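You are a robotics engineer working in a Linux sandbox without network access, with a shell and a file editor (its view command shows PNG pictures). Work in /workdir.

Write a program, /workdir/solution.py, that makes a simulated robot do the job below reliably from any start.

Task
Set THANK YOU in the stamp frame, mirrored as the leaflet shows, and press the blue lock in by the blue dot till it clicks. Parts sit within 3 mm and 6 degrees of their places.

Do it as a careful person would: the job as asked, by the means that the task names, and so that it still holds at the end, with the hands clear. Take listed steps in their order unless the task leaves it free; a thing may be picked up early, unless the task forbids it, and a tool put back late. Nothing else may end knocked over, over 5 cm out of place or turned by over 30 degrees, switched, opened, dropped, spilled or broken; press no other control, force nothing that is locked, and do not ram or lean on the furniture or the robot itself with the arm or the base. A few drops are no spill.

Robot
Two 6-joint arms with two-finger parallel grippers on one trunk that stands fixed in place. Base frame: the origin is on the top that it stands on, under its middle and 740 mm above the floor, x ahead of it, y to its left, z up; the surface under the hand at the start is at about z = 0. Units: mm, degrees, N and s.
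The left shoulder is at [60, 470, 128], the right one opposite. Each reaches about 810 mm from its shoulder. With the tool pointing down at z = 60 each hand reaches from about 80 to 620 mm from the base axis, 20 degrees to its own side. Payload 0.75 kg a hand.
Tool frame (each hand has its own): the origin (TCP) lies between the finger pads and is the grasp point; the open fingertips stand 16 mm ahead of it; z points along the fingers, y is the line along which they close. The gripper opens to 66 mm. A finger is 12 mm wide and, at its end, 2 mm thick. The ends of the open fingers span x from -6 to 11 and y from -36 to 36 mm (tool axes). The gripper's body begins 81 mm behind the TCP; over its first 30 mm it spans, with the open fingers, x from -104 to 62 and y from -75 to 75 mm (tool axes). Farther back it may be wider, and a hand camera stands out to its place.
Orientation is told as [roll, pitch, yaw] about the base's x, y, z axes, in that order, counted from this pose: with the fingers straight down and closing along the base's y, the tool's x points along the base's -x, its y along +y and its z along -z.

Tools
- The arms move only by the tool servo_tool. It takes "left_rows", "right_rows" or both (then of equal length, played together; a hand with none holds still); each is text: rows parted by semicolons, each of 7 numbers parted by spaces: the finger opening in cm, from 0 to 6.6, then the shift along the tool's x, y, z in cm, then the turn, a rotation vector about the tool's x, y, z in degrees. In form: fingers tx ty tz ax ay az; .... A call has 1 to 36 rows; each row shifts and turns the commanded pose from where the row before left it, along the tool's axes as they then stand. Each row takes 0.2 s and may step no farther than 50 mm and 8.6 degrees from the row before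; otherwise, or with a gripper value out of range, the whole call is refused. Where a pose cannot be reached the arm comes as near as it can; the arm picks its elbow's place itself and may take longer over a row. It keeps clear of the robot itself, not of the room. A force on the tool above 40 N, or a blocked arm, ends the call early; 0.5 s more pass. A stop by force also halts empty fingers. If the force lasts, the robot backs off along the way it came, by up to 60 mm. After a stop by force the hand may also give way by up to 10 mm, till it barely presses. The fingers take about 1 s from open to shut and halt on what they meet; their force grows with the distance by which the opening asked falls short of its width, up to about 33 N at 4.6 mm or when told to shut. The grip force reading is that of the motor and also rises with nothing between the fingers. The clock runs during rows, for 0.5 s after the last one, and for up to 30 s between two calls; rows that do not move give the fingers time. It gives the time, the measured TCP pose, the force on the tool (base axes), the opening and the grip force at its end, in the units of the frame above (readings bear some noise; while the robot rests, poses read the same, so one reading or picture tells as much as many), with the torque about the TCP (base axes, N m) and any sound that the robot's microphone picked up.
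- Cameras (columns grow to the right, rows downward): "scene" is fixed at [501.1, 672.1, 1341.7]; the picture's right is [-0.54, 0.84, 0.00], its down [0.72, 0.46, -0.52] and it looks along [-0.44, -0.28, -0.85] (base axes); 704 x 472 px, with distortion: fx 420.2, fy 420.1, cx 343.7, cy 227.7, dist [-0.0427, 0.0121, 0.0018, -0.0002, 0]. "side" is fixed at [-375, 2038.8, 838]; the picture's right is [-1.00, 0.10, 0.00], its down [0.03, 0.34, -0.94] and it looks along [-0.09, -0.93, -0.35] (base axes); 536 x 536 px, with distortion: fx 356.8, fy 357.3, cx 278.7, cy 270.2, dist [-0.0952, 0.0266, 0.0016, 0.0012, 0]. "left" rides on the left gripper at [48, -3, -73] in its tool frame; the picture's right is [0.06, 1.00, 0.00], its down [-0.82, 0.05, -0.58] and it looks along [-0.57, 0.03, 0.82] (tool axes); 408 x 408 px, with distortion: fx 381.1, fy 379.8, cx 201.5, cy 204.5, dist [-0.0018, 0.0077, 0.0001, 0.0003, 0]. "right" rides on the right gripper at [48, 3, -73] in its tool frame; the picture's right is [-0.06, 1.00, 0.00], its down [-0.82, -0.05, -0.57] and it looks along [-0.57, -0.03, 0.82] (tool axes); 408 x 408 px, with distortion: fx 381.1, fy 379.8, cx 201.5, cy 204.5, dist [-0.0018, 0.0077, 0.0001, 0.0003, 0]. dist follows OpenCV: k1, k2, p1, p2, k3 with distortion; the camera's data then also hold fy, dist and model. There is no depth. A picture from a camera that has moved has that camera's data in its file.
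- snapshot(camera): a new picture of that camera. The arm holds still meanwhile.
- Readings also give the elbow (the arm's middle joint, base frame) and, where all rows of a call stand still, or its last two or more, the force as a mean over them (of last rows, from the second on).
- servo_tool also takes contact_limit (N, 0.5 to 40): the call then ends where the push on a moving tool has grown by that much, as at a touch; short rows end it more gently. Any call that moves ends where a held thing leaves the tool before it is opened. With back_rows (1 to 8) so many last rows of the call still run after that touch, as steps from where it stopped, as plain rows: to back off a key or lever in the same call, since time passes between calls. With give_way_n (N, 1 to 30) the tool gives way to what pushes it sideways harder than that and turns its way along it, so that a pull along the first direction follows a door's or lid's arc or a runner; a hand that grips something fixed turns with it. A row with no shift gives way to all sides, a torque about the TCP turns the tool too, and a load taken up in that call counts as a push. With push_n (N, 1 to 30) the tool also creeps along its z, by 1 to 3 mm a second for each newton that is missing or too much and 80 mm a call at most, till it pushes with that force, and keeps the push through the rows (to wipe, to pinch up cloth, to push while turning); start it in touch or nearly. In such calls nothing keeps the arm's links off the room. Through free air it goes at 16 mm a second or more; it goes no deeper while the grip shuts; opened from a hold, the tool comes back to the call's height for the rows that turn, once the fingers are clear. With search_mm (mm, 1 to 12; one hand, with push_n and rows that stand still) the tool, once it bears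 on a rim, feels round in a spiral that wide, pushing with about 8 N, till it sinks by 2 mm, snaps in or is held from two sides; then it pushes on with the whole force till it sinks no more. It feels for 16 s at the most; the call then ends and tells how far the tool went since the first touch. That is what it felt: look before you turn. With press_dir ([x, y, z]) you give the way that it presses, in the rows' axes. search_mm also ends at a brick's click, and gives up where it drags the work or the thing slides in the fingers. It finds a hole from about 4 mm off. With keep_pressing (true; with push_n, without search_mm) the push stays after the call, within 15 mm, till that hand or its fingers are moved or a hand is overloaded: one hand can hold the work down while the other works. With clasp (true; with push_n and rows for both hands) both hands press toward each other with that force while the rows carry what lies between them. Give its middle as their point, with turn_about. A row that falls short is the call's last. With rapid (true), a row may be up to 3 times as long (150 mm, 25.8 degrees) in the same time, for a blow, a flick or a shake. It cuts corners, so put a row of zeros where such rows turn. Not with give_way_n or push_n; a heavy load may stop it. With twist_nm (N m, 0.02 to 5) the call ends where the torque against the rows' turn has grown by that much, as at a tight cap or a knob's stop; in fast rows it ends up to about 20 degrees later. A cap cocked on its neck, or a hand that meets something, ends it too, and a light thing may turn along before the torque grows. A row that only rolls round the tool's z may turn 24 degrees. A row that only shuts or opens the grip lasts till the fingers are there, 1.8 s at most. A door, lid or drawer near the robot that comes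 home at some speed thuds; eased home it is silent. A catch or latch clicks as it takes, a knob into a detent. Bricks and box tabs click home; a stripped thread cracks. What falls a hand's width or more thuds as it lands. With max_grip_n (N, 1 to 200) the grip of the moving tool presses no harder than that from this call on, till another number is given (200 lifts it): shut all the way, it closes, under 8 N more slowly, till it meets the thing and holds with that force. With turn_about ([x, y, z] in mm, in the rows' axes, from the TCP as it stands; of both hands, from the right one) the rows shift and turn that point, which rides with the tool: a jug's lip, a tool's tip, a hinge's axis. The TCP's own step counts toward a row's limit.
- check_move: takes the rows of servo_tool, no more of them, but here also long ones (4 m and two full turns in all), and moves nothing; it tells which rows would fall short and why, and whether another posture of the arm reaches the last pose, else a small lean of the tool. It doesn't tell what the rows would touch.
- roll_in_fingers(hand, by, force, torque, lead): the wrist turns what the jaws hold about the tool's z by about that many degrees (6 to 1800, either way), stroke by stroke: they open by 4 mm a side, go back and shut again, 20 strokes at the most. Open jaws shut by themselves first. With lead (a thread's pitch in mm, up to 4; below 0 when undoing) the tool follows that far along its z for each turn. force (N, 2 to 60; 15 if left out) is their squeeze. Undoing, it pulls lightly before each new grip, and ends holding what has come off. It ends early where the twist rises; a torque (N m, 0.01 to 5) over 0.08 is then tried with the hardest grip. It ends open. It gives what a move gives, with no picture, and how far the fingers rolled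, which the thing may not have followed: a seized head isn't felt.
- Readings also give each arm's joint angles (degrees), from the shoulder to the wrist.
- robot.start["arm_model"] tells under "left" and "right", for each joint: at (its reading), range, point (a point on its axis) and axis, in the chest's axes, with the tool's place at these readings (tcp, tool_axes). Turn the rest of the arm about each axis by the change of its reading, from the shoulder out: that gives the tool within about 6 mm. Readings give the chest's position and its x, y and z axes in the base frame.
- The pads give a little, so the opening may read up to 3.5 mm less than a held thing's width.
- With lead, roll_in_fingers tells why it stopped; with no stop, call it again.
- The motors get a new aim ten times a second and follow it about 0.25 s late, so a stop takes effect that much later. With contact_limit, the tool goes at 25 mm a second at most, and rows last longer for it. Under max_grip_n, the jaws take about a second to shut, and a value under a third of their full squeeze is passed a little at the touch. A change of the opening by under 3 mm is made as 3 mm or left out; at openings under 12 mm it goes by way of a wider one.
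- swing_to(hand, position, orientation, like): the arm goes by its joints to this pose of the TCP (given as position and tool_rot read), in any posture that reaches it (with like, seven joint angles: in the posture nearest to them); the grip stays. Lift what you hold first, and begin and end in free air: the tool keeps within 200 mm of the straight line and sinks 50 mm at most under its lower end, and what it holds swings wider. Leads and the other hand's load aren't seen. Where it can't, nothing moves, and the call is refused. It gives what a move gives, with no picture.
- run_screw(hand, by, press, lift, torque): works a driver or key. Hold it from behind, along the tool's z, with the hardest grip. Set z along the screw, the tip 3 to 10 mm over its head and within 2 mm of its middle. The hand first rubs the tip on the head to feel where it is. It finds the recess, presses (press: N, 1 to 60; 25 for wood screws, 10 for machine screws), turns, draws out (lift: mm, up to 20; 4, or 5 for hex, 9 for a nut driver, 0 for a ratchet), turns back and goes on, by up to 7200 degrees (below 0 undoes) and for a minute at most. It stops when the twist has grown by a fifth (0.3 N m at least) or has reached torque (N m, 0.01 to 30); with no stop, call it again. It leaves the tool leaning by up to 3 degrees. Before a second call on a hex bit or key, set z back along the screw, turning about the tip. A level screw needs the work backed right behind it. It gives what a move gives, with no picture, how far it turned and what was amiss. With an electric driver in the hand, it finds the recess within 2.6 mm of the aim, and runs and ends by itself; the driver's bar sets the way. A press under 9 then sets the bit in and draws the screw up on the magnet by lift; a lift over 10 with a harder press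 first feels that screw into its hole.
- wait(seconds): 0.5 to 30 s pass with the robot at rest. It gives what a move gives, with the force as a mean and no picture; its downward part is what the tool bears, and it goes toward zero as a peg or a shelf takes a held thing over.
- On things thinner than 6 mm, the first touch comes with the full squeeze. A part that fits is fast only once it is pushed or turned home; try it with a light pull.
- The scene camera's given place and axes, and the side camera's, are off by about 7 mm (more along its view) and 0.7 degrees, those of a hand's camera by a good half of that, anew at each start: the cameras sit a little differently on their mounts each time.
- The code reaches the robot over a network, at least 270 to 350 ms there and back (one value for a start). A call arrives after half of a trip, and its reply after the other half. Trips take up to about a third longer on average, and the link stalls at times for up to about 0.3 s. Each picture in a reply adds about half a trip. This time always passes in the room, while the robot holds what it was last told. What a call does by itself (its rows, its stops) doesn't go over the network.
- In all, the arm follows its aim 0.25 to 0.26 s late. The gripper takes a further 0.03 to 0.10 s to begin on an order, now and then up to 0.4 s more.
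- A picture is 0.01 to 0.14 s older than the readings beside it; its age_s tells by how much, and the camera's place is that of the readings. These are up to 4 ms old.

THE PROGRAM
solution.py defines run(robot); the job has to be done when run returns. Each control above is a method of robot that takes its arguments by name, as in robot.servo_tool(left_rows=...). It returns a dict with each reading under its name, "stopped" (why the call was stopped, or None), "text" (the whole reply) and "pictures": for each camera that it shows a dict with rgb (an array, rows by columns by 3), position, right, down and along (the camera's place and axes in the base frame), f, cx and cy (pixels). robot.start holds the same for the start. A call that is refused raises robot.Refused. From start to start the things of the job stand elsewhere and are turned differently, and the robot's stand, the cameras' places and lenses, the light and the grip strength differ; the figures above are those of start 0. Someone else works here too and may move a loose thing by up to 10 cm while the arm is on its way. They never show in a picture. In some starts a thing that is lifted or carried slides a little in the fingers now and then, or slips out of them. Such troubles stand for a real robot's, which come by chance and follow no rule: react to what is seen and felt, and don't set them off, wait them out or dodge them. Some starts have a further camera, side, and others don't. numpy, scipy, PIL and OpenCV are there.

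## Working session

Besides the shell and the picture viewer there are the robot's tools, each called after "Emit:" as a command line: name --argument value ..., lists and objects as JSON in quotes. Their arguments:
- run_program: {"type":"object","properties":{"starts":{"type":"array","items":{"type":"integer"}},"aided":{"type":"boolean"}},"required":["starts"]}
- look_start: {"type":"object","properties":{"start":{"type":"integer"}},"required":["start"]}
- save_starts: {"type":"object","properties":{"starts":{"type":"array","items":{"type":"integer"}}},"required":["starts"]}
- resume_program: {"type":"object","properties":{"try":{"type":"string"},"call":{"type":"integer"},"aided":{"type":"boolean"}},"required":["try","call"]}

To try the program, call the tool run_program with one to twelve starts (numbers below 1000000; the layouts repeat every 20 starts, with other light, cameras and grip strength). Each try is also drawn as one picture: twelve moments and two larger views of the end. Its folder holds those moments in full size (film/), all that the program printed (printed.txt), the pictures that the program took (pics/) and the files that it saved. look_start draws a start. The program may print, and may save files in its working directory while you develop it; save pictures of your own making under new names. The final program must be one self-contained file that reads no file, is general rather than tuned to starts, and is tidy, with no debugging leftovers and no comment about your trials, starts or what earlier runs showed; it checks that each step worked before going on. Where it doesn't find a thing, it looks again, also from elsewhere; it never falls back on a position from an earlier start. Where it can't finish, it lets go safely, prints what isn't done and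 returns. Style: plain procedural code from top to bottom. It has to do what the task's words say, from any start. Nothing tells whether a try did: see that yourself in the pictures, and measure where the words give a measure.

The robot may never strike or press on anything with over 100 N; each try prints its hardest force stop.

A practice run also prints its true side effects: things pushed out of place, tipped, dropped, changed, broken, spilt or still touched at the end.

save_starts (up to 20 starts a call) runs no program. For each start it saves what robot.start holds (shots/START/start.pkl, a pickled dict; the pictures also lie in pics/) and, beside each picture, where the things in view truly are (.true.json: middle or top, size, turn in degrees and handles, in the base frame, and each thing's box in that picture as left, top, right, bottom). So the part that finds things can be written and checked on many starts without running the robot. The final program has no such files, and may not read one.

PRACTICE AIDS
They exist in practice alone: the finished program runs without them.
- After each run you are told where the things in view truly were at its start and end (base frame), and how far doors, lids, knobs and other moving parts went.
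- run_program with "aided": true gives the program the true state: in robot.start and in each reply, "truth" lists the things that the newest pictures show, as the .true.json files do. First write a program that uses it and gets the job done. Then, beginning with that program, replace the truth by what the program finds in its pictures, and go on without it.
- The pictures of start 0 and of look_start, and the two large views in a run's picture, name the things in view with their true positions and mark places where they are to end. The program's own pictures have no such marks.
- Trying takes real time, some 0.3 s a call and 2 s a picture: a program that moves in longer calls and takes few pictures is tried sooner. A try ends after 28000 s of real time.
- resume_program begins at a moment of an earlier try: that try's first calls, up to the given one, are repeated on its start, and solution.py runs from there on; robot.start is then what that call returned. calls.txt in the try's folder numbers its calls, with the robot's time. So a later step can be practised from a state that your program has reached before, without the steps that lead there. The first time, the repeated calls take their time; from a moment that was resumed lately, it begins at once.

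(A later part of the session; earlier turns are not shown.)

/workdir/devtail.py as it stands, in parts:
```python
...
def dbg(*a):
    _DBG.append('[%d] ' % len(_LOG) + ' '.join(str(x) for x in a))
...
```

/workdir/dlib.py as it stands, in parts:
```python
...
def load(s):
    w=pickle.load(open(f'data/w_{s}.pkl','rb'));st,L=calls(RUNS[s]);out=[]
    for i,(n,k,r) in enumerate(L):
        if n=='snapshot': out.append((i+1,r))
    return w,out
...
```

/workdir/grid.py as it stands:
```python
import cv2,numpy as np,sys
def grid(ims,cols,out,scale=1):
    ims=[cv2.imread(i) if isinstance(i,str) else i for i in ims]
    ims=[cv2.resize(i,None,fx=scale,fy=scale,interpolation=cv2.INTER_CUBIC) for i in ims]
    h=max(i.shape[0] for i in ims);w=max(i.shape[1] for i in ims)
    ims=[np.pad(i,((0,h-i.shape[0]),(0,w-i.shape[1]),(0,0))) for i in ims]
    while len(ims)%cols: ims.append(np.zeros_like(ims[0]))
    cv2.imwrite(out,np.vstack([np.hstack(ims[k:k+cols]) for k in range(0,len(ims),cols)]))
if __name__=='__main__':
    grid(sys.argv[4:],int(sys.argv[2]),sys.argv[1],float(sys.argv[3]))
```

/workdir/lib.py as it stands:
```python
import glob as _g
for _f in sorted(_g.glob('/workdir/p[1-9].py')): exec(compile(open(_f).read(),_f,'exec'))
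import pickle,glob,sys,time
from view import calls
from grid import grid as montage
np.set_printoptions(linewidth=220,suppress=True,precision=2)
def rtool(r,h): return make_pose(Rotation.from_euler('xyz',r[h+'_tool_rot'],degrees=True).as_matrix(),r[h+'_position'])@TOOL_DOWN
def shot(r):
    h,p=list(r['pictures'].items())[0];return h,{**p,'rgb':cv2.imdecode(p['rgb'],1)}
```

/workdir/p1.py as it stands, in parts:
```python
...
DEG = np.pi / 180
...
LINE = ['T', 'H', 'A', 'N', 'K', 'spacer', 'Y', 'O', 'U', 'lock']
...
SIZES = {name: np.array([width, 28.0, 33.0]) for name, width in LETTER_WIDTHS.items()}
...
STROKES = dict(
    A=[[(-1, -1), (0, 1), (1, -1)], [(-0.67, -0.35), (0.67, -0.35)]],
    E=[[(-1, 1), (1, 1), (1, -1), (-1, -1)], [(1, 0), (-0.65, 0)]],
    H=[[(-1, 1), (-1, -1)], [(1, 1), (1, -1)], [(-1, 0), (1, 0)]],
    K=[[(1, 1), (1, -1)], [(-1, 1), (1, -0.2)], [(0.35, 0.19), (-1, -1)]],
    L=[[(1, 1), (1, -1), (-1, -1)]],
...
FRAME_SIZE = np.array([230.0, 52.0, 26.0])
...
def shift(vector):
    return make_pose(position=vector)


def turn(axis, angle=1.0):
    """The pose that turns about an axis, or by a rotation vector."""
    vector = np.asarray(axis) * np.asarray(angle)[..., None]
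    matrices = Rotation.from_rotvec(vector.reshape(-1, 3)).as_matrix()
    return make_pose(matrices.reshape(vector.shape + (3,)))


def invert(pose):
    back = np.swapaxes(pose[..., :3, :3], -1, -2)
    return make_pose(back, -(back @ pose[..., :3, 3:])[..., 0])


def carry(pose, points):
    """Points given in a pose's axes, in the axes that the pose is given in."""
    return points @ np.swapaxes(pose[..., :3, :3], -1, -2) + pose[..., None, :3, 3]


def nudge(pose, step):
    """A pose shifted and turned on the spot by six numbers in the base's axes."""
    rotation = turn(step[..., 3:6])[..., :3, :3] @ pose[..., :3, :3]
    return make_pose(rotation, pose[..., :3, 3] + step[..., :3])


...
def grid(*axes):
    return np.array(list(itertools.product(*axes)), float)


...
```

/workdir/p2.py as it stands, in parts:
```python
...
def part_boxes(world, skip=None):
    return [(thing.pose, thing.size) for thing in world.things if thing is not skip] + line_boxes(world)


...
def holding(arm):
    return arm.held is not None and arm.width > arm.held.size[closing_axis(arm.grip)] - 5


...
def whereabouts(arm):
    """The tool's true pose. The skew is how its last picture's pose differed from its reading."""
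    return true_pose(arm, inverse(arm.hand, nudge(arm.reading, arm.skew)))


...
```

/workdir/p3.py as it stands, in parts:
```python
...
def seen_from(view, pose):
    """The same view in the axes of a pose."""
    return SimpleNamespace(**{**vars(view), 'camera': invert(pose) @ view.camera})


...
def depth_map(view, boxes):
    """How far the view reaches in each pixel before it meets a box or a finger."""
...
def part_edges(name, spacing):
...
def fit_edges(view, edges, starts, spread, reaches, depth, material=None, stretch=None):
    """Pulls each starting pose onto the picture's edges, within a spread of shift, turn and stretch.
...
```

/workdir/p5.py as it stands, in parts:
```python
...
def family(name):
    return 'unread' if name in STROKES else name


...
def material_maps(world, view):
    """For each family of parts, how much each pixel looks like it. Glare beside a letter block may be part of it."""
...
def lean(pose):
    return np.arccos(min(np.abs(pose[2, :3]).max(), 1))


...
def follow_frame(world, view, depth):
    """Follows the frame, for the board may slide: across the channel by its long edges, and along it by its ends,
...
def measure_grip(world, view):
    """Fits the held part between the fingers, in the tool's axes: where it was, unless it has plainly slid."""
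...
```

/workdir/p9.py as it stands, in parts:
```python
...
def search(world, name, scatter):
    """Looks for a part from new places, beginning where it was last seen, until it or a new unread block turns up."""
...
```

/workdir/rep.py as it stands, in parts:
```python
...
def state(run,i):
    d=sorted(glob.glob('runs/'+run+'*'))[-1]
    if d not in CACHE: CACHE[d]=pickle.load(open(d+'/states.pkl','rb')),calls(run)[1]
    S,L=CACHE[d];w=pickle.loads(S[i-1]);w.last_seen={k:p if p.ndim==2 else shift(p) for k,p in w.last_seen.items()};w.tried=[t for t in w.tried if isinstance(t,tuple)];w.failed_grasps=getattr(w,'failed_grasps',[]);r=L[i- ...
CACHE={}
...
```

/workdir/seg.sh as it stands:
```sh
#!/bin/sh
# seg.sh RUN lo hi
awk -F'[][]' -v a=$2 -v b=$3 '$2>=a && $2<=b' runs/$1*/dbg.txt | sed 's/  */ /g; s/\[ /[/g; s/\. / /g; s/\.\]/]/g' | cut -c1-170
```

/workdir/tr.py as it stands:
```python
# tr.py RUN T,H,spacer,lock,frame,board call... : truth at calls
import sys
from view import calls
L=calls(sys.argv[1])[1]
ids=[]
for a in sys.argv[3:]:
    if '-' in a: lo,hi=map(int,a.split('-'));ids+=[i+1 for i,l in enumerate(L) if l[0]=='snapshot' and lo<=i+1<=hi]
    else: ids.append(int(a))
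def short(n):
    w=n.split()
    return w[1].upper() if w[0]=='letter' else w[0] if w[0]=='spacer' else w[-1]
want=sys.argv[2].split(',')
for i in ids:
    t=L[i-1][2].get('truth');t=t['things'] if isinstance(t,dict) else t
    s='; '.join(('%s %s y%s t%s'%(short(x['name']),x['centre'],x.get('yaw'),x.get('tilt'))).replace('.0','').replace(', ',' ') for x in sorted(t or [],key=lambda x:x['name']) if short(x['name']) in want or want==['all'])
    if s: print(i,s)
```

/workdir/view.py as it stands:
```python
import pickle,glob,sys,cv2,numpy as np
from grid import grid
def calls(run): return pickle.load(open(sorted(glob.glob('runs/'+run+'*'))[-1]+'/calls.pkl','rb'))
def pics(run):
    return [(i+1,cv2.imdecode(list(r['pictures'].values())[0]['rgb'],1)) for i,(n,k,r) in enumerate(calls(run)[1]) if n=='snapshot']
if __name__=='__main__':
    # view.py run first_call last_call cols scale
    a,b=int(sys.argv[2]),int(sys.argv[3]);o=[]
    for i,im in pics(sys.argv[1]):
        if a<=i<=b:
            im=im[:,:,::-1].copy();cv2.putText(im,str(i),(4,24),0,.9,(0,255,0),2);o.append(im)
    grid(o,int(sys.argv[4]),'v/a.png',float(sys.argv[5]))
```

```bash
cd /workdir && python tr.py 017_start63 lock,U,frame 303 304 305 320 321 322 343 344 345 346 347 348 349 350;./seg.sh 017_start63 338 360 | grep -v "travel" | cut -c1-120 ; python rep.py 017_start63 290 303 320 342 350
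```

```text
303 U [282 99 45] y-90 t5; frame [281 28 25] y-90 t0; lock [282 116 58] y90 t175
304 U [282 99 42] y-90 t3; frame [282 28 25] y-90 t0; lock [282 117 52] y91 t175
305 U [283 99 48] y-90 t8; frame [282 28 25] y-90 t0; lock [286 116 61] y91 t175
320 U [281 100 43] y-91 t5; frame [281 28 25] y-90 t0; lock [283 117 60] y89 t175
321 U [282 99 42] y-90 t2; frame [282 28 25] y-90 t0; lock [282 117 52] y90 t175
322 U [282 98 51] y-90 t6; frame [282 28 25] y-90 t0; lock [283 116 60] y90 t174
343 U [281 99 42] y-90 t3; frame [281 28 25] y-90 t0; lock [282 117 54] y90 t175
344 U [280 99 42] y-90 t3; frame [281 28 25] y-90 t0; lock [280 117 54] y90 t175
345 U [280 98 44] y-90 t5; frame [281 28 25] y-90 t0; lock [280 116 56] y90 t175
346 U [280 98 44] y-90 t5; frame [281 28 25] y-90 t0; lock [280 116 56] y90 t175
347 U [281 98 42] y-90 t3; frame [281 28 25] y-90 t0; lock [282 117 43] y90 t174
348 U [281 102 41] y-90 t0; frame [281 28 25] y-90 t0; lock [281 120 39] y90 t180
349 U [281 102 41] y-90 t0; frame [281 28 25] y-90 t0; lock [281 120 39] y90 t180
350 U [281 102 41] y-90 t0; frame [281 28 25] y-90 t0; lock [281 120 39] y90 t180
[338] glide [283 121 61] miss [3.1 -0.5 2 0.2 -0.2 0.2] F [-8 18 -0]
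[339] glide [283 121 61] miss [2.2 -1.4 2.6 0.3 -0.2 0.1] F [9 -11 1]
[340] glide [283 121 61] miss [1.3 -1.7 2.5 0.1 0 0.1] F [11 -12 0]
[341] glide [283 121 61] miss [0.7 -1.5 2.6 0.1 0.1 0.2] F [9 -13 -1]
[342] grip 0.86 change [0.2 0 -0.2 0 0.1 -0 ] at [3.1 -0.1 3.8] w 27.0
[342] frame True [-0.3 -3.7 -0.1 0.4]
[343] glide [282 118 61] miss [0.8 2.4 -3.2 0.8 0.4 0 ] F [-2 10 3]
[344] glide [282 118 61] miss [-0.9 1.9 -3.1 0.9 0.4 0.3] F [7 -5 -2]
[345] glide [282 118 61] miss [-0.6 0.9 -1.3 0.6 0.2 0 ] F [9 -7 -4]
[346] grip 0.78 change [0.2 0 -0.1 0 0.5 -0 ] at [3.3 -0.1 3.7] w 27.0
[346] line_up True 2.5 [0.6 -0.2 17.2 -0.2 -0 -0 ]
[347] glide [281 116 45] miss [1 2.7 1.9 1.1 0.3 0.1] F [0 4 10]
[347] ENTER True
[348] fingers 41 -> 41.1
[349] glide [281 112 71] miss [1 -3.4 1.2 0.3 0.4 -0 ] F [1 0 -8]
[350] frame True [0.5 4.5 0.1 -0.2]
[350] RELEASED count 9 
[350] WORK lock 2 lock[281.4 116.1 38.5] ln0 s0.89 t=700
[350] grasp lock[281.4 116.1 38.5] ln0 s0.89 left ax1 tilt 8 c4.6 d0.9 s6.0 off [5 6]
[352] grasp lock[282.4 119.8 39.8] ln0 s0.74 left ax1 tilt 8 c0.8 d0.6 s6.0 off [2.5 6 ]
[353] glide [282 125 60] miss [2 -1.4 0.6 0.3 0.1 0.2] F [2 -1 6]
[355] glide [282 123 45] miss [-0.3 -2.1 0.6 0.2 0.4 -0.2] F [1 -2 6]
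[356] glide [282 123 45] miss [1.3 -2.3 0.4 0 0.2 0.2] F [8 -13 -2]
[357] glide [282 123 45] miss [2.5 -1.9 1.4 -0 -0.3 -0.1] F [10 -13 -2]
[358] glide [282 123 45] miss [1.5 -2.6 2.5 -0.2 -0.2 0.1] F [8 -11 -3]
[359] fingers 0 -> 27.0
[360] glide [283 119 93] miss [2.9 -3 1.4 0 -0.4 -0 ] F [0 1 -10]
```

View /workdir/v/a.png

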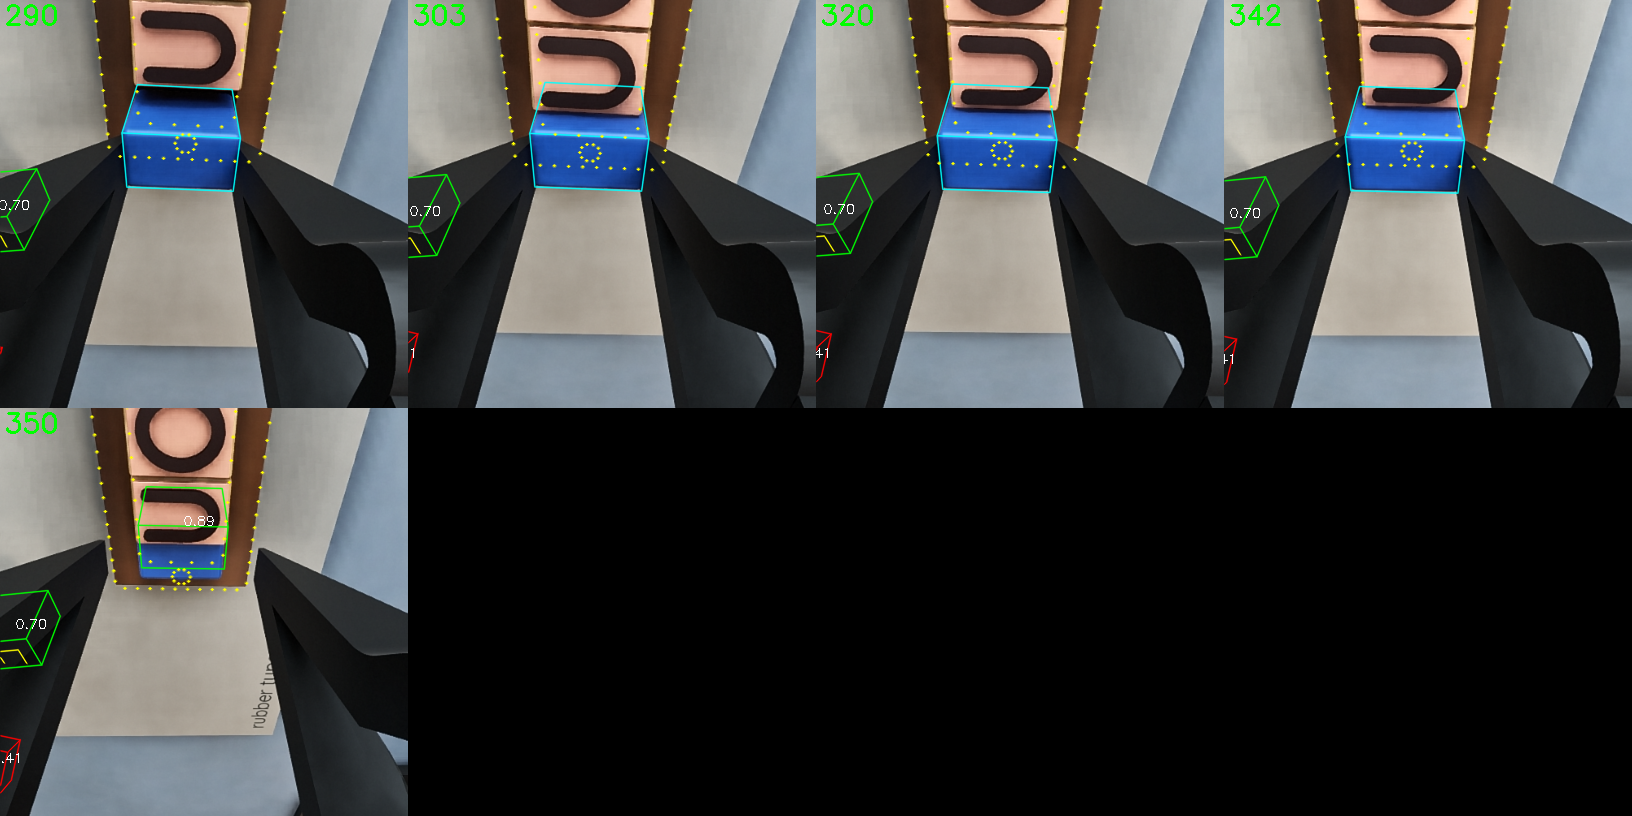

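```bash
cd /workdir && cat > t16.py <<'E'
# t16.py RUNGLOB : insertion attempts
import glob,re,sys,collections
tot=collections.Counter()
for d in sorted(glob.glob('runs/'+sys.argv[1]+'*')):
    ls=open(d+'/dbg.txt').read().split('\n');o=[];name=None;tries=[]
    for i,l in enumerate(ls):
        m=re.search(r'grasp (\w+)\[',l)
        if m: name=m.group(1)
        if 'line_up True' in l:
            nx=[x for x in ls[i+1:i+4] if 'glide' in x][0]
            g=re.search(r'glide \[(.*?)\] miss \[(.*?)\] F \[(.*?)\]',nx)
            if float(g.group(1).split()[2])<54: tries.append((l[1:l.index(']')],float(g.group(2).split()[2])))
        if 'ENTER' in l:
            k='lock' if name=='lock' else 'spacer' if name=='spacer' else 'letter'
            tot[k,len(tries),l.split()[-1]]+=1
            if len(tries)!=1 or 'False' in l or tries[0][1]>4: o.append('%s %s %s'%(name,' '.join('%s:%.0f'%t for t in tries),l.split()[-1][0]))
            tries=[]
    print(d[5:],' | '.join(o))
print(sorted(tot.items()))
E
python t16.py '01[67]'
```

```text
016_start43 
016_start44 
016_start46 
016_start48 
017_start47 
017_start50 O 270:9 275:-2 T
017_start51 lock 443:9 453:-0 T
017_start52 
017_start54 
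017_start55 spacer 209:10 216:-2 T
017_start56 
017_start57 lock  F | lock 496:10 506:-1 T
017_start58 
017_start59 
017_start61 
017_start63 lock 303:10 320:10 346:2 T | lock 373:23 387:25 401:3 413:21 F | lock 670:26 F
[(('letter', 1, 'True'), 124), (('letter', 2, 'True'), 1), (('lock', 0, 'False'), 1), (('lock', 1, 'False'), 1), (('lock', 1, 'True'), 20), (('lock', 2, 'True'), 2), (('lock', 3, 'True'), 1), (('lock', 4, 'False'), 1), (('spacer', 1, 'True'), 13), (('spacer', 2, 'True'), 1)]
```

```bash
cd /workdir && python tr.py 017_start51 lock,U,frame 435-443 444 445 446-453 454; echo; python tr.py 017_start57 lock,U,frame 463-474 488-496 497 498 499-506 507; echo;  python tr.py 017_start58 lock,U,frame 535-559 571 578 579 580 581 630-650; ./seg.sh 017_start57 462 476 | cut -c1-120
```

```text
437 U [281 103 41] y-89 t0; frame [280 28 25] y-90 t0; lock [282 128 58] y90 t3
439 U [281 103 41] y-89 t0; frame [280 28 25] y-90 t0; lock [280 127 59] y89 t6
443 U [281 102 41] y-91 t0; frame [280 28 25] y-90 t0; lock [281 122 58] y90 t6
444 U [281 102 41] y-91 t0; frame [280 28 25] y-90 t0; lock [282 122 51] y90 t8
445 U [281 102 41] y-90 t0; frame [280 28 25] y-90 t0; lock [282 121 61] y90 t8
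448 U [281 102 41] y-90 t0; frame [280 28 25] y-90 t0; lock [280 128 58] y90 t8
451 U [281 102 41] y-90 t0; frame [280 28 25] y-90 t0; lock [281 129 55] y90 t1
453 U [281 101 41] y-91 t0; frame [280 28 25] y-90 t0; lock [281 119 57] y89 t0
454 U [280 100 41] y-90 t0; frame [280 27 25] y-90 t0; lock [281 119 41] y89 t1

463 U [281 108 41] y-90 t0; frame [282 28 25] y-90 t0; lock [248 211 87] y-139 t1
465 U [281 108 41] y-90 t0; frame [282 28 25] y-90 t0; lock [283 123 84] y90 t1
467 U [282 107 41] y-90 t0; frame [282 28 25] y-90 t0; lock [284 118 73] y90 t0
469 U [282 107 41] y-91 t3; frame [282 28 25] y-90 t0; lock [284 125 71] y89 t20
471 U [282 107 41] y-90 t0; frame [282 28 25] y-90 t0; lock [287 123 88] y89 t21
473 U [282 107 41] y-90 t0; frame [282 28 25] y-90 t0; lock [465 269 84] y40 t1
488 U [282 107 41] y-90 t0; frame [282 28 25] y-90 t0; lock [463 269 86] y40 t0
490 U [282 107 41] y-90 t0; frame [282 28 25] y-90 t0; lock [281 132 82] y90 t1
492 U [282 107 41] y-90 t0; frame [282 28 25] y-90 t0; lock [282 131 57] y90 t2
494 U [282 107 41] y-90 t0; frame [282 28 25] y-90 t0; lock [282 132 57] y90 t5
496 U [282 107 41] y-90 t0; frame [282 28 25] y-90 t0; lock [282 125 57] y90 t5
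497 U [282 104 41] y-90 t0; frame [282 28 25] y-90 t0; lock [282 124 52] y90 t11
498 U [282 104 41] y-90 t0; frame [282 28 25] y-90 t0; lock [283 123 58] y90 t10
502 U [282 104 41] y-90 t0; frame [282 28 25] y-90 t0; lock [282 133 58] y90 t11
504 U [282 104 41] y-90 t0; frame [282 28 25] y-90 t0; lock [281 130 56] y90 t1
506 U [282 103 41] y-90 t0; frame [282 28 25] y-90 t0; lock [282 121 57] y90 t1
507 U [281 101 41] y-90 t0; frame [281 28 25] y-90 t0; lock [281 120 40] y90 t0

536 U [281 103 41] y-90 t0; frame [280 29 25] y-91 t0; lock [245 210 88] y-140 t180
538 U [281 103 41] y-90 t0; frame [280 29 25] y-91 t0; lock [281 124 87] y89 t180
540 U [281 103 41] y-90 t0; frame [280 29 25] y-91 t0; lock [281 127 59] y90 t180
545 U [280 101 41] y-91 t0; frame [280 29 25] y-91 t0; lock [280 122 58] y89 t180
550 U [281 101 41] y-91 t0; frame [280 29 25] y-91 t0; lock [279 119 55] y89 t179
555 U [283 100 42] y-92 t1; frame [281 29 25] y-91 t0; lock [282 118 57] y88 t180
559 U [283 101 41] y-91 t0; frame [281 29 25] y-91 t0; lock [283 121 39] y88 t180
571 U [283 101 41] y-91 t0; frame [281 29 25] y-92 t0; lock [284 120 39] y89 t180
578 U [283 101 41] y-91 t0; frame [281 29 25] y-92 t0; lock [283 120 39] y88 t180
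579 U [280 105 46] y-92 t35; frame [281 29 25] y-92 t0; lock [284 118 89] y88 t180
580 U [280 105 46] y-92 t35; frame [281 29 25] y-92 t0; lock [284 118 89] y88 t180
581 U [280 105 46] y-92 t35; frame [281 29 25] y-92 t0; lock [466 264 88] y-81 t174
630 U [280 105 46] y-92 t35; frame [281 29 25] y-92 t0; lock [427 88 89] y-21 t0
632 U [280 105 46] y-92 t35; frame [281 29 25] y-92 t0; lock [283 126 88] y89 t0
636 U [280 105 46] y-92 t35; frame [281 29 25] y-92 t0; lock [284 128 55] y89 t2
639 U [280 105 46] y-92 t35; frame [281 29 25] y-92 t0; lock [283 127 58] y88 t0
643 U [279 101 46] y-91 t36; frame [281 28 25] y-92 t0; lock [283 119 57] y89 t1
647 U [280 101 46] y-91 t36; frame [281 28 25] y-91 t0; lock [283 121 40] y89 t0
649 U [280 101 46] y-91 t36; frame [281 28 25] y-91 t0; lock [283 121 40] y89 t0
[462] servo_tool ['stops so far: 1, the hardest at 45 N']
[462] glide [245 212 90] miss [2.4 -0.3 0.4 -0.2 -0.4 0.6] F [2 -2 -10]
[463] grip 0.66 change [-0.5 0.1 -0.2 -0 0.5 0 ] at [2.3 0.1 5.2] w 27.1
[464] servo_tool ['stops so far: 1, the hardest at 45 N']
[464] travel left [-56 12 98 -3 70 -145] err [-0.1 0.2 -0.3 0.2 0.2 -0.2] tcp [279 130 105]
[465] grip 0.76 change [-0.1 0.1 0.3 -0 1.4 -0 ] at [2.3 0.1 5.5] w 27.1
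[465] frame True [-0 -3.8 -0.8 -0.1]
[466] servo_tool ['stops so far: 1, the hardest at 45 N']
[466] glide [284 127 62] miss [2.2 -2 14.7 -1.4 -0.9 -0.1] F [3 -1 28]
[467] grip 0.82 change [-0.3 0.1 0.3 -0 -0.1 0 ] at [2 0.2 5.8] w 27.1
[467] frame True [0 11.2 -0.3 0.1]
[468] servo_tool ['stops so far: 1, the hardest at 45 N']
[468] glide [284 137 62] miss [2.9 -5.6 9.2 -1.6 -0.9 -0.3] F [3 -8 24]
[469] grip 0.89 change [3.6 -0.1 -6.6 -0.1 16 0.2] at [5.6 0.1 -0.9] w 27.1
[469] frame True [0.2 1.9 -0.1 0 ]
[469] line_up False -7.0 [3.1 2.8 33.8 0.6 -17.4 -0.7]
[469] ENTER False
[470] servo_tool ['stops so far: 1, the hardest at 45 N']
[470] glide [287 133 86] miss [2 -0.2 0.2 0.1 -0 0.2] F [1 -1 -9]
[471] grip 0.88 change [-0.3 0 0.3 -0.1 3.1 0.1] at [5.3 0.1 -0.6] w 27.1
[471] frame True [0 -1.6 -0 0 ]
[472] servo_tool ['stops so far: 1, the hardest at 45 N']
[472] travel left [-33 17 94 19 64 -82] err [0.1 -0.3 0.3 -0.1 -0.2 -0.1] tcp [463 274 99]
[473] grip 0.81 change [-0.5 -0 0.6 -0 1.5 -0 ] at [4.8 0.1 0 ] w 27.1
[473] PUT [467 274 26] turns 0.0
[474] servo_tool ['stops so far: 1, the hardest at 45 N']
[474] glide [471 276 36] miss [-0.4 -1.1 0.2 -0.1 -0 0.3] F [2 -1 6]
[475] servo_tool ['stops so far: 1, the hardest at 45 N']
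[475] glide [471 276 26] miss [-0.3 -0.8 0.6 -0.1 -0.3 0.1] F [3 -5 11]
[476] servo_tool ['stops so far: 1, the hardest at 45 N']
[476] fingers 41 -> 40.9
```

```bash
cd /workdir && cat > t17.py <<'E'
# t17.py RUNGLOB : held part relative to frame, estimate minus truth, at pictures over the channel (re-run perception)
from rep import *
def short(n):
    w=n.split()
    return w[1].upper() if w[0]=='letter' else w[0] if w[0]=='spacer' else w[-1]
def one(run):
    L=calls(run)[1];out=[]
    for i,l in enumerate(L):
        if l[0]!='snapshot' or i<66: continue
        S=CACHE.setdefault(run,pickle.load(open('runs/'+run+'/states.pkl','rb')) if run not in CACHE else None)
        w=pickle.loads(S[i]);held=[a for a in w.arms if a.held is not None]
        if not held or not holding(held[0]): continue
        a=held[0];rel=invert(w.frame)@whereabouts(a)@a.grip
        if abs(rel[1,3])>15 or abs(rel[0,3])>120: continue
        w,v,r=state(run,i+1);a=v.arm;measure_grip(w,v);load=[(v.tool@a.grip,a.held.size)]
        ok=follow_frame(w,v,depth_map(v,part_boxes(w)+load))
        T={short(x['name']):x for x in r['truth']}
        if a.held.name not in T or 'frame' not in T: continue
        f=shift(T['frame']['centre'])@turn(Z,T['frame']['yaw']*DEG)
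        e=(invert(w.frame)@v.tool@a.grip)[:3,3]-carry(invert(f),np.array([T[a.held.name]['centre']]))[0]
        out.append((run,i+1,a.held.name,e,T[a.held.name]['centre'][2]))
    return out
if __name__=='__main__':
    from multiprocessing import Pool
    runs=[d[5:] for d in sorted(glob.glob('runs/'+sys.argv[1]+'*'))]
    R=sum(Pool(2).map(one,runs),[])
    for k in LINE:
        for lo,hi in((0,70),(70,200)):
            E=np.array([r[3] for r in R if r[2]==k and lo<r[4]<=hi])
            if len(E): print(k,'low' if lo==0 else 'high',len(E),'mean',E.mean(0).round(1),'sd',E.std(0).round(1),end=' || ')
        print()
    print(' '.join('%s:%d %s %.0f'%(r[0][-2:],r[1],r[2],r[3][0]) for r in R if abs(r[3][0])>2.9))
E
time python t17.py '01[67]'
```

```text
T low 16 mean [-0.2 -0.1 -1.2] sd [0.8 0.3 0.5] || T high 16 mean [-0.2 -0.2 -0.8] sd [0.6 0.3 0.5] || 
H low 19 mean [-0.1 -0.2 -0.9] sd [0.9 0.3 0.4] || H high 17 mean [ 0.2 -0.2 -0.9] sd [1.  0.4 0.5] || 
A low 20 mean [-0.1 -0.  -0.8] sd [0.8 0.4 0.3] || A high 16 mean [ 0.1 -0.2 -0.9] sd [0.8 0.5 0.3] || 
N low 17 mean [-0.5 -0.2 -1. ] sd [0.8 0.4 0.5] || N high 16 mean [-0.2 -0.1 -1. ] sd [0.8 0.5 0.5] || 
K low 19 mean [ 0.2 -0.1 -1. ] sd [0.6 0.5 0.4] || K high 15 mean [ 0.2 -0.  -1.2] sd [0.4 0.6 0.5] || 
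spacer low 19 mean [ 0.3 -0.   0.5] sd [0.8 0.5 1. ] || spacer high 14 mean [ 0.4 -0.2  0.4] sd [0.6 0.5 0.7] || 
Y low 18 mean [-0.4 -0.1 -0.7] sd [1.  0.5 0.5] || Y high 15 mean [-0.3 -0.1 -0.8] sd [1.  0.5 0.5] || 
O low 18 mean [ 0.  -0.1 -0.8] sd [1.3 0.4 0.5] || O high 16 mean [-0.2 -0.1 -0.7] sd [1.  0.5 0.5] || 
U low 17 mean [ 0.4 -0.1 -1. ] sd [2.2 0.6 0.3] || U high 17 mean [ 0.6  0.  -1.3] sd [2.8 0.8 0.5] || 
lock low 89 mean [ 0.8 -0.  -0.4] sd [2.2 0.7 0.6] || lock high 62 mean [ 0.4  0.1 -0.9] sd [2.9 0.6 1.3] || 
48:220 O -3 48:331 lock 5 48:335 lock 6 48:337 lock 6 48:339 lock 5 52:376 lock 3 52:379 lock 4 52:381 lock 4 57:465 lock -6 57:467 lock 5 57:469 lock 9 57:471 lock 6 57:490 lock 6 57:492 lock 6 57:494 lock 7 57:496 lock 6 57:502 lock 3 57:504 lock 3 63:361 lock 5 63:363 lock 5 63:365 lock 3 63:377 lock -6 63:381 lock 4 63:391 lock 9 63:413 lock -3 63:417 lock -3 63:662 lock -3 63:701 U 8 63:738 U 8 63:742 U 9 63:784 lock 4 63:788 lock 5 63:791 lock 4
real	0m41.499s
user	1m7.158s
sys	0m2.189s
```

```bash
cd /workdir && cat > t18.py <<'E'
# t18.py : replay carries with variants of measure_grip; tilt error against truth
from rep import *
import lib
from t17 import short
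def variant(world, view, anchor, rot, pos, margin):
    arm, part = view.arm, view.arm.held
    material = material_maps(world, view)[family(part.name)]
    depth = depth_map(view, [(world.frame, FRAME_SIZE)] + part_boxes(world))
    local = seen_from(view, view.tool)
    edges, stretch = part_edges(part.name, 2), part.size[0] / SIZES[part.name][0]
    first, to_beat, won = anchor, 0.2, 0
    for k,(places, tilts, slack) in enumerate([([0], [0], 1), ([-3, 0, 3], [-6, 0, 6], 2.5), (range(-9, 13, 3), range(-48, 49, 8), 2.5)]):
        starts = nudge(first, grid(places, [0], places, [0], np.array(tilts) * DEG, [0]))
        spread = np.r_[slack if k else pos, 0.5, slack if k else pos, 0.5 * DEG, (2.5 * slack if k else rot) * DEG, 0.5 * DEG, 0]
        fit = fit_edges(local, edges, starts, spread, [9, 6, 4, 3, 2, 2], depth, material, np.full(len(starts), stretch))
        scores = fit.score * np.minimum(fit.seen / (0.7 * np.median(fit.seen) + 1), 1)
        if scores.max() > to_beat:
            arm.grip, to_beat, won = fit.poses[scores.argmax()], scores.max() + margin, k
        if to_beat > 0.54+margin and slack > 1:
            break
    return won
V=[('now',False,2.5,1,.08),('anch2.5',True,2.5,1,.08),('anch.5',True,.5,1,.08),('anch.2',True,.2,1,.08),('anch.2m',True,.2,1,.14),('none',True,.01,.01,9)]
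def one(run):
    L=calls(run)[1];out=[];S=pickle.load(open('runs/'+run+'/states.pkl','rb'));anch=None
    for i,l in enumerate(L):
        if l[0]!='snapshot' or i<66: continue
        w=pickle.loads(S[i]);held=[a for a in w.arms if a.held is not None]
        if not held or not holding(held[0]): anch=None;continue
        w,v,r=state(run,i+1);a=v.arm
        if a.held.name=='unread': continue
        if anch is None: anch=[a.grip]*len(V);cur=list(anch)
        T={short(x['name']):x for x in r['truth']};e=[];wn=[]
        for k,(n,an,rot,pos,m) in enumerate(V):
            a.grip=cur[k];won=variant(w,v,anch[k] if an else cur[k],rot,pos,m);cur[k]=a.grip
            if won: anch[k]=a.grip
            p=v.tool@a.grip
            if a.held.name in T:
                t=T[a.held.name]['tilt'];fold=lambda t:min(t%90,90-t%90)
                e.append(np.degrees(lean(p))-fold(t));wn.append(won)
        if e: out.append((run,i+1,a.held.name,e,wn))
    return out
from multiprocessing import Pool
runs=[d[5:] for d in sorted(glob.glob('runs/'+sys.argv[1]+'*'))]
R=sum(Pool(2).map(one,runs),[]);pickle.dump(R,open('data/t18.pkl','wb'))
print([v[0] for v in V])
for k,f in [('letters',lambda n:n in STROKES),('spacer',lambda n:n=='spacer'),('lock',lambda n:n=='lock')]:
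    E=np.abs([r[3] for r in R if f(r[2])]);W=np.array([r[4] for r in R if f(r[2])])
    print(k,len(E),'mean',E.mean(0).round(2),'>3',(E>3).sum(0),'rewon',(W>0).sum(0))
E
time python t18.py '01[67]'
```

```text
['now', 'anch2.5', 'anch.5', 'anch.2', 'anch.2m', 'none']
letters 454 mean [0.77 0.76 0.66 0.61 0.55 0.53] >3 [9 8 6 6 1 1] rewon [ 4  7 12 14  5  3]
spacer 50 mean [1.13 1.14 0.99 0.96 0.94 0.82] >3 [4 4 4 4 3 3] rewon [3 2 5 5 3 2]
lock 267 mean [2.56 2.56 2.36 2.38 2.02 1.27] >3 [75 80 72 73 61 26] rewon [ 71  69 100 102  68  14]
real	8m48.710s
user	14m11.937s
sys	1m1.986s
```

```bash
cd /workdir && python - <<'E'
import pickle,numpy as np
R=pickle.load(open('data/t18.pkl','rb'))
print(' '.join('%s:%d(%.0f/%.0f)'%(r[0][2:3]+r[0][-2:],r[1],r[3][0],r[3][5]) for r in R if r[2]=='lock' and (abs(r[3][0])>3 or abs(r[3][5])>3)))
print(' '.join('%s:%d %s(%.0f/%.0f)'%(r[0][2:3]+r[0][-2:],r[1],r[2],r[3][0],r[3][5]) for r in R if r[2]!='lock' and (abs(r[3][0])>3 or abs(r[3][5])>3)))
E
```

```text
644:352(7/0) 644:354(-7/-1) 646:320(5/0) 646:324(-6/0) 646:326(-5/-0) 646:382(4/0) 646:384(-5/-1) 648:250(4/1) 648:293(12/-0) 648:310(5/0) 648:314(-8/-0) 648:316(-6/1) 747:285(5/2) 747:319(3/0) 750:306(4/1) 750:329(4/-0) 751:357(-6/-0) 751:360(-5/-0) 751:381(8/-0) 751:383(-8/-0) 751:400(11/11) 751:402(-4/-10) 751:439(-6/-1) 751:443(-6/-1) 751:453(0/3) 752:291(12/-3) 752:342(-4/-2) 752:357(6/0) 752:359(-4/1) 752:381(-5/-0) 755:446(6/0) 755:449(2/16) 756:314(6/1) 756:316(-5/-1) 757:343(5/-1) 757:349(5/-1) 757:352(-5/1) 757:375(8/8) 757:377(-5/-5) 757:403(12/1) 757:405(-11/0) 757:418(25/0) 757:420(-25/-3) 757:433(7/1) 757:448(4/1) 757:450(-5/-2) 757:471(-1/-4) 757:494(-5/1) 757:496(-5/1) 757:502(0/-5) 757:504(-1/5) 757:506(-1/5) 758:517(4/0) 758:519(-3/-0) 758:580(6/1) 758:582(-6/0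) 758:597(8/1) 758:599(-7/-0) 761:360(6/4) 761:362(-3/-4) 761:375(4/0) 763:295(-4/0) 763:300(-3/1) 763:303(-5/1) 763:310(-4/-4) 763:315(-5/-5) 763:320(-5/-5) 763:327(-5/-5) 763:332(0/-5) 763:337(4/5) 763:342(-4/-3) 763:346(-5/-4) 763:367(-2/-8) 763:371(1/7) 763:373(-1/7) 763:381(-3/-6) 763:413(-3/-3) 763:591(-5/0) 763:594(-5/1) 763:680(-13/-14) 763:682(-8/-14) 763:759(8/0) 763:762(-8/-0) 763:764(-7/-1) 763:791(-5/1) 763:796(-5/0) 763:800(-5/0)
643:127 A(-4/-5) 643:129 A(-4/-3) 644:298 O(4/1) 750:168 K(3/0) 755:169 spacer(3/3) 755:175 spacer(6/-0) 755:182 spacer(5/6) 755:214 spacer(7/-1) 755:216 spacer(-0/7) 756:218 Y(3/1) 756:220 Y(-4/0) 757:157 K(4/-0) 757:159 K(-4/1) 761:213 Y(3/0)
```

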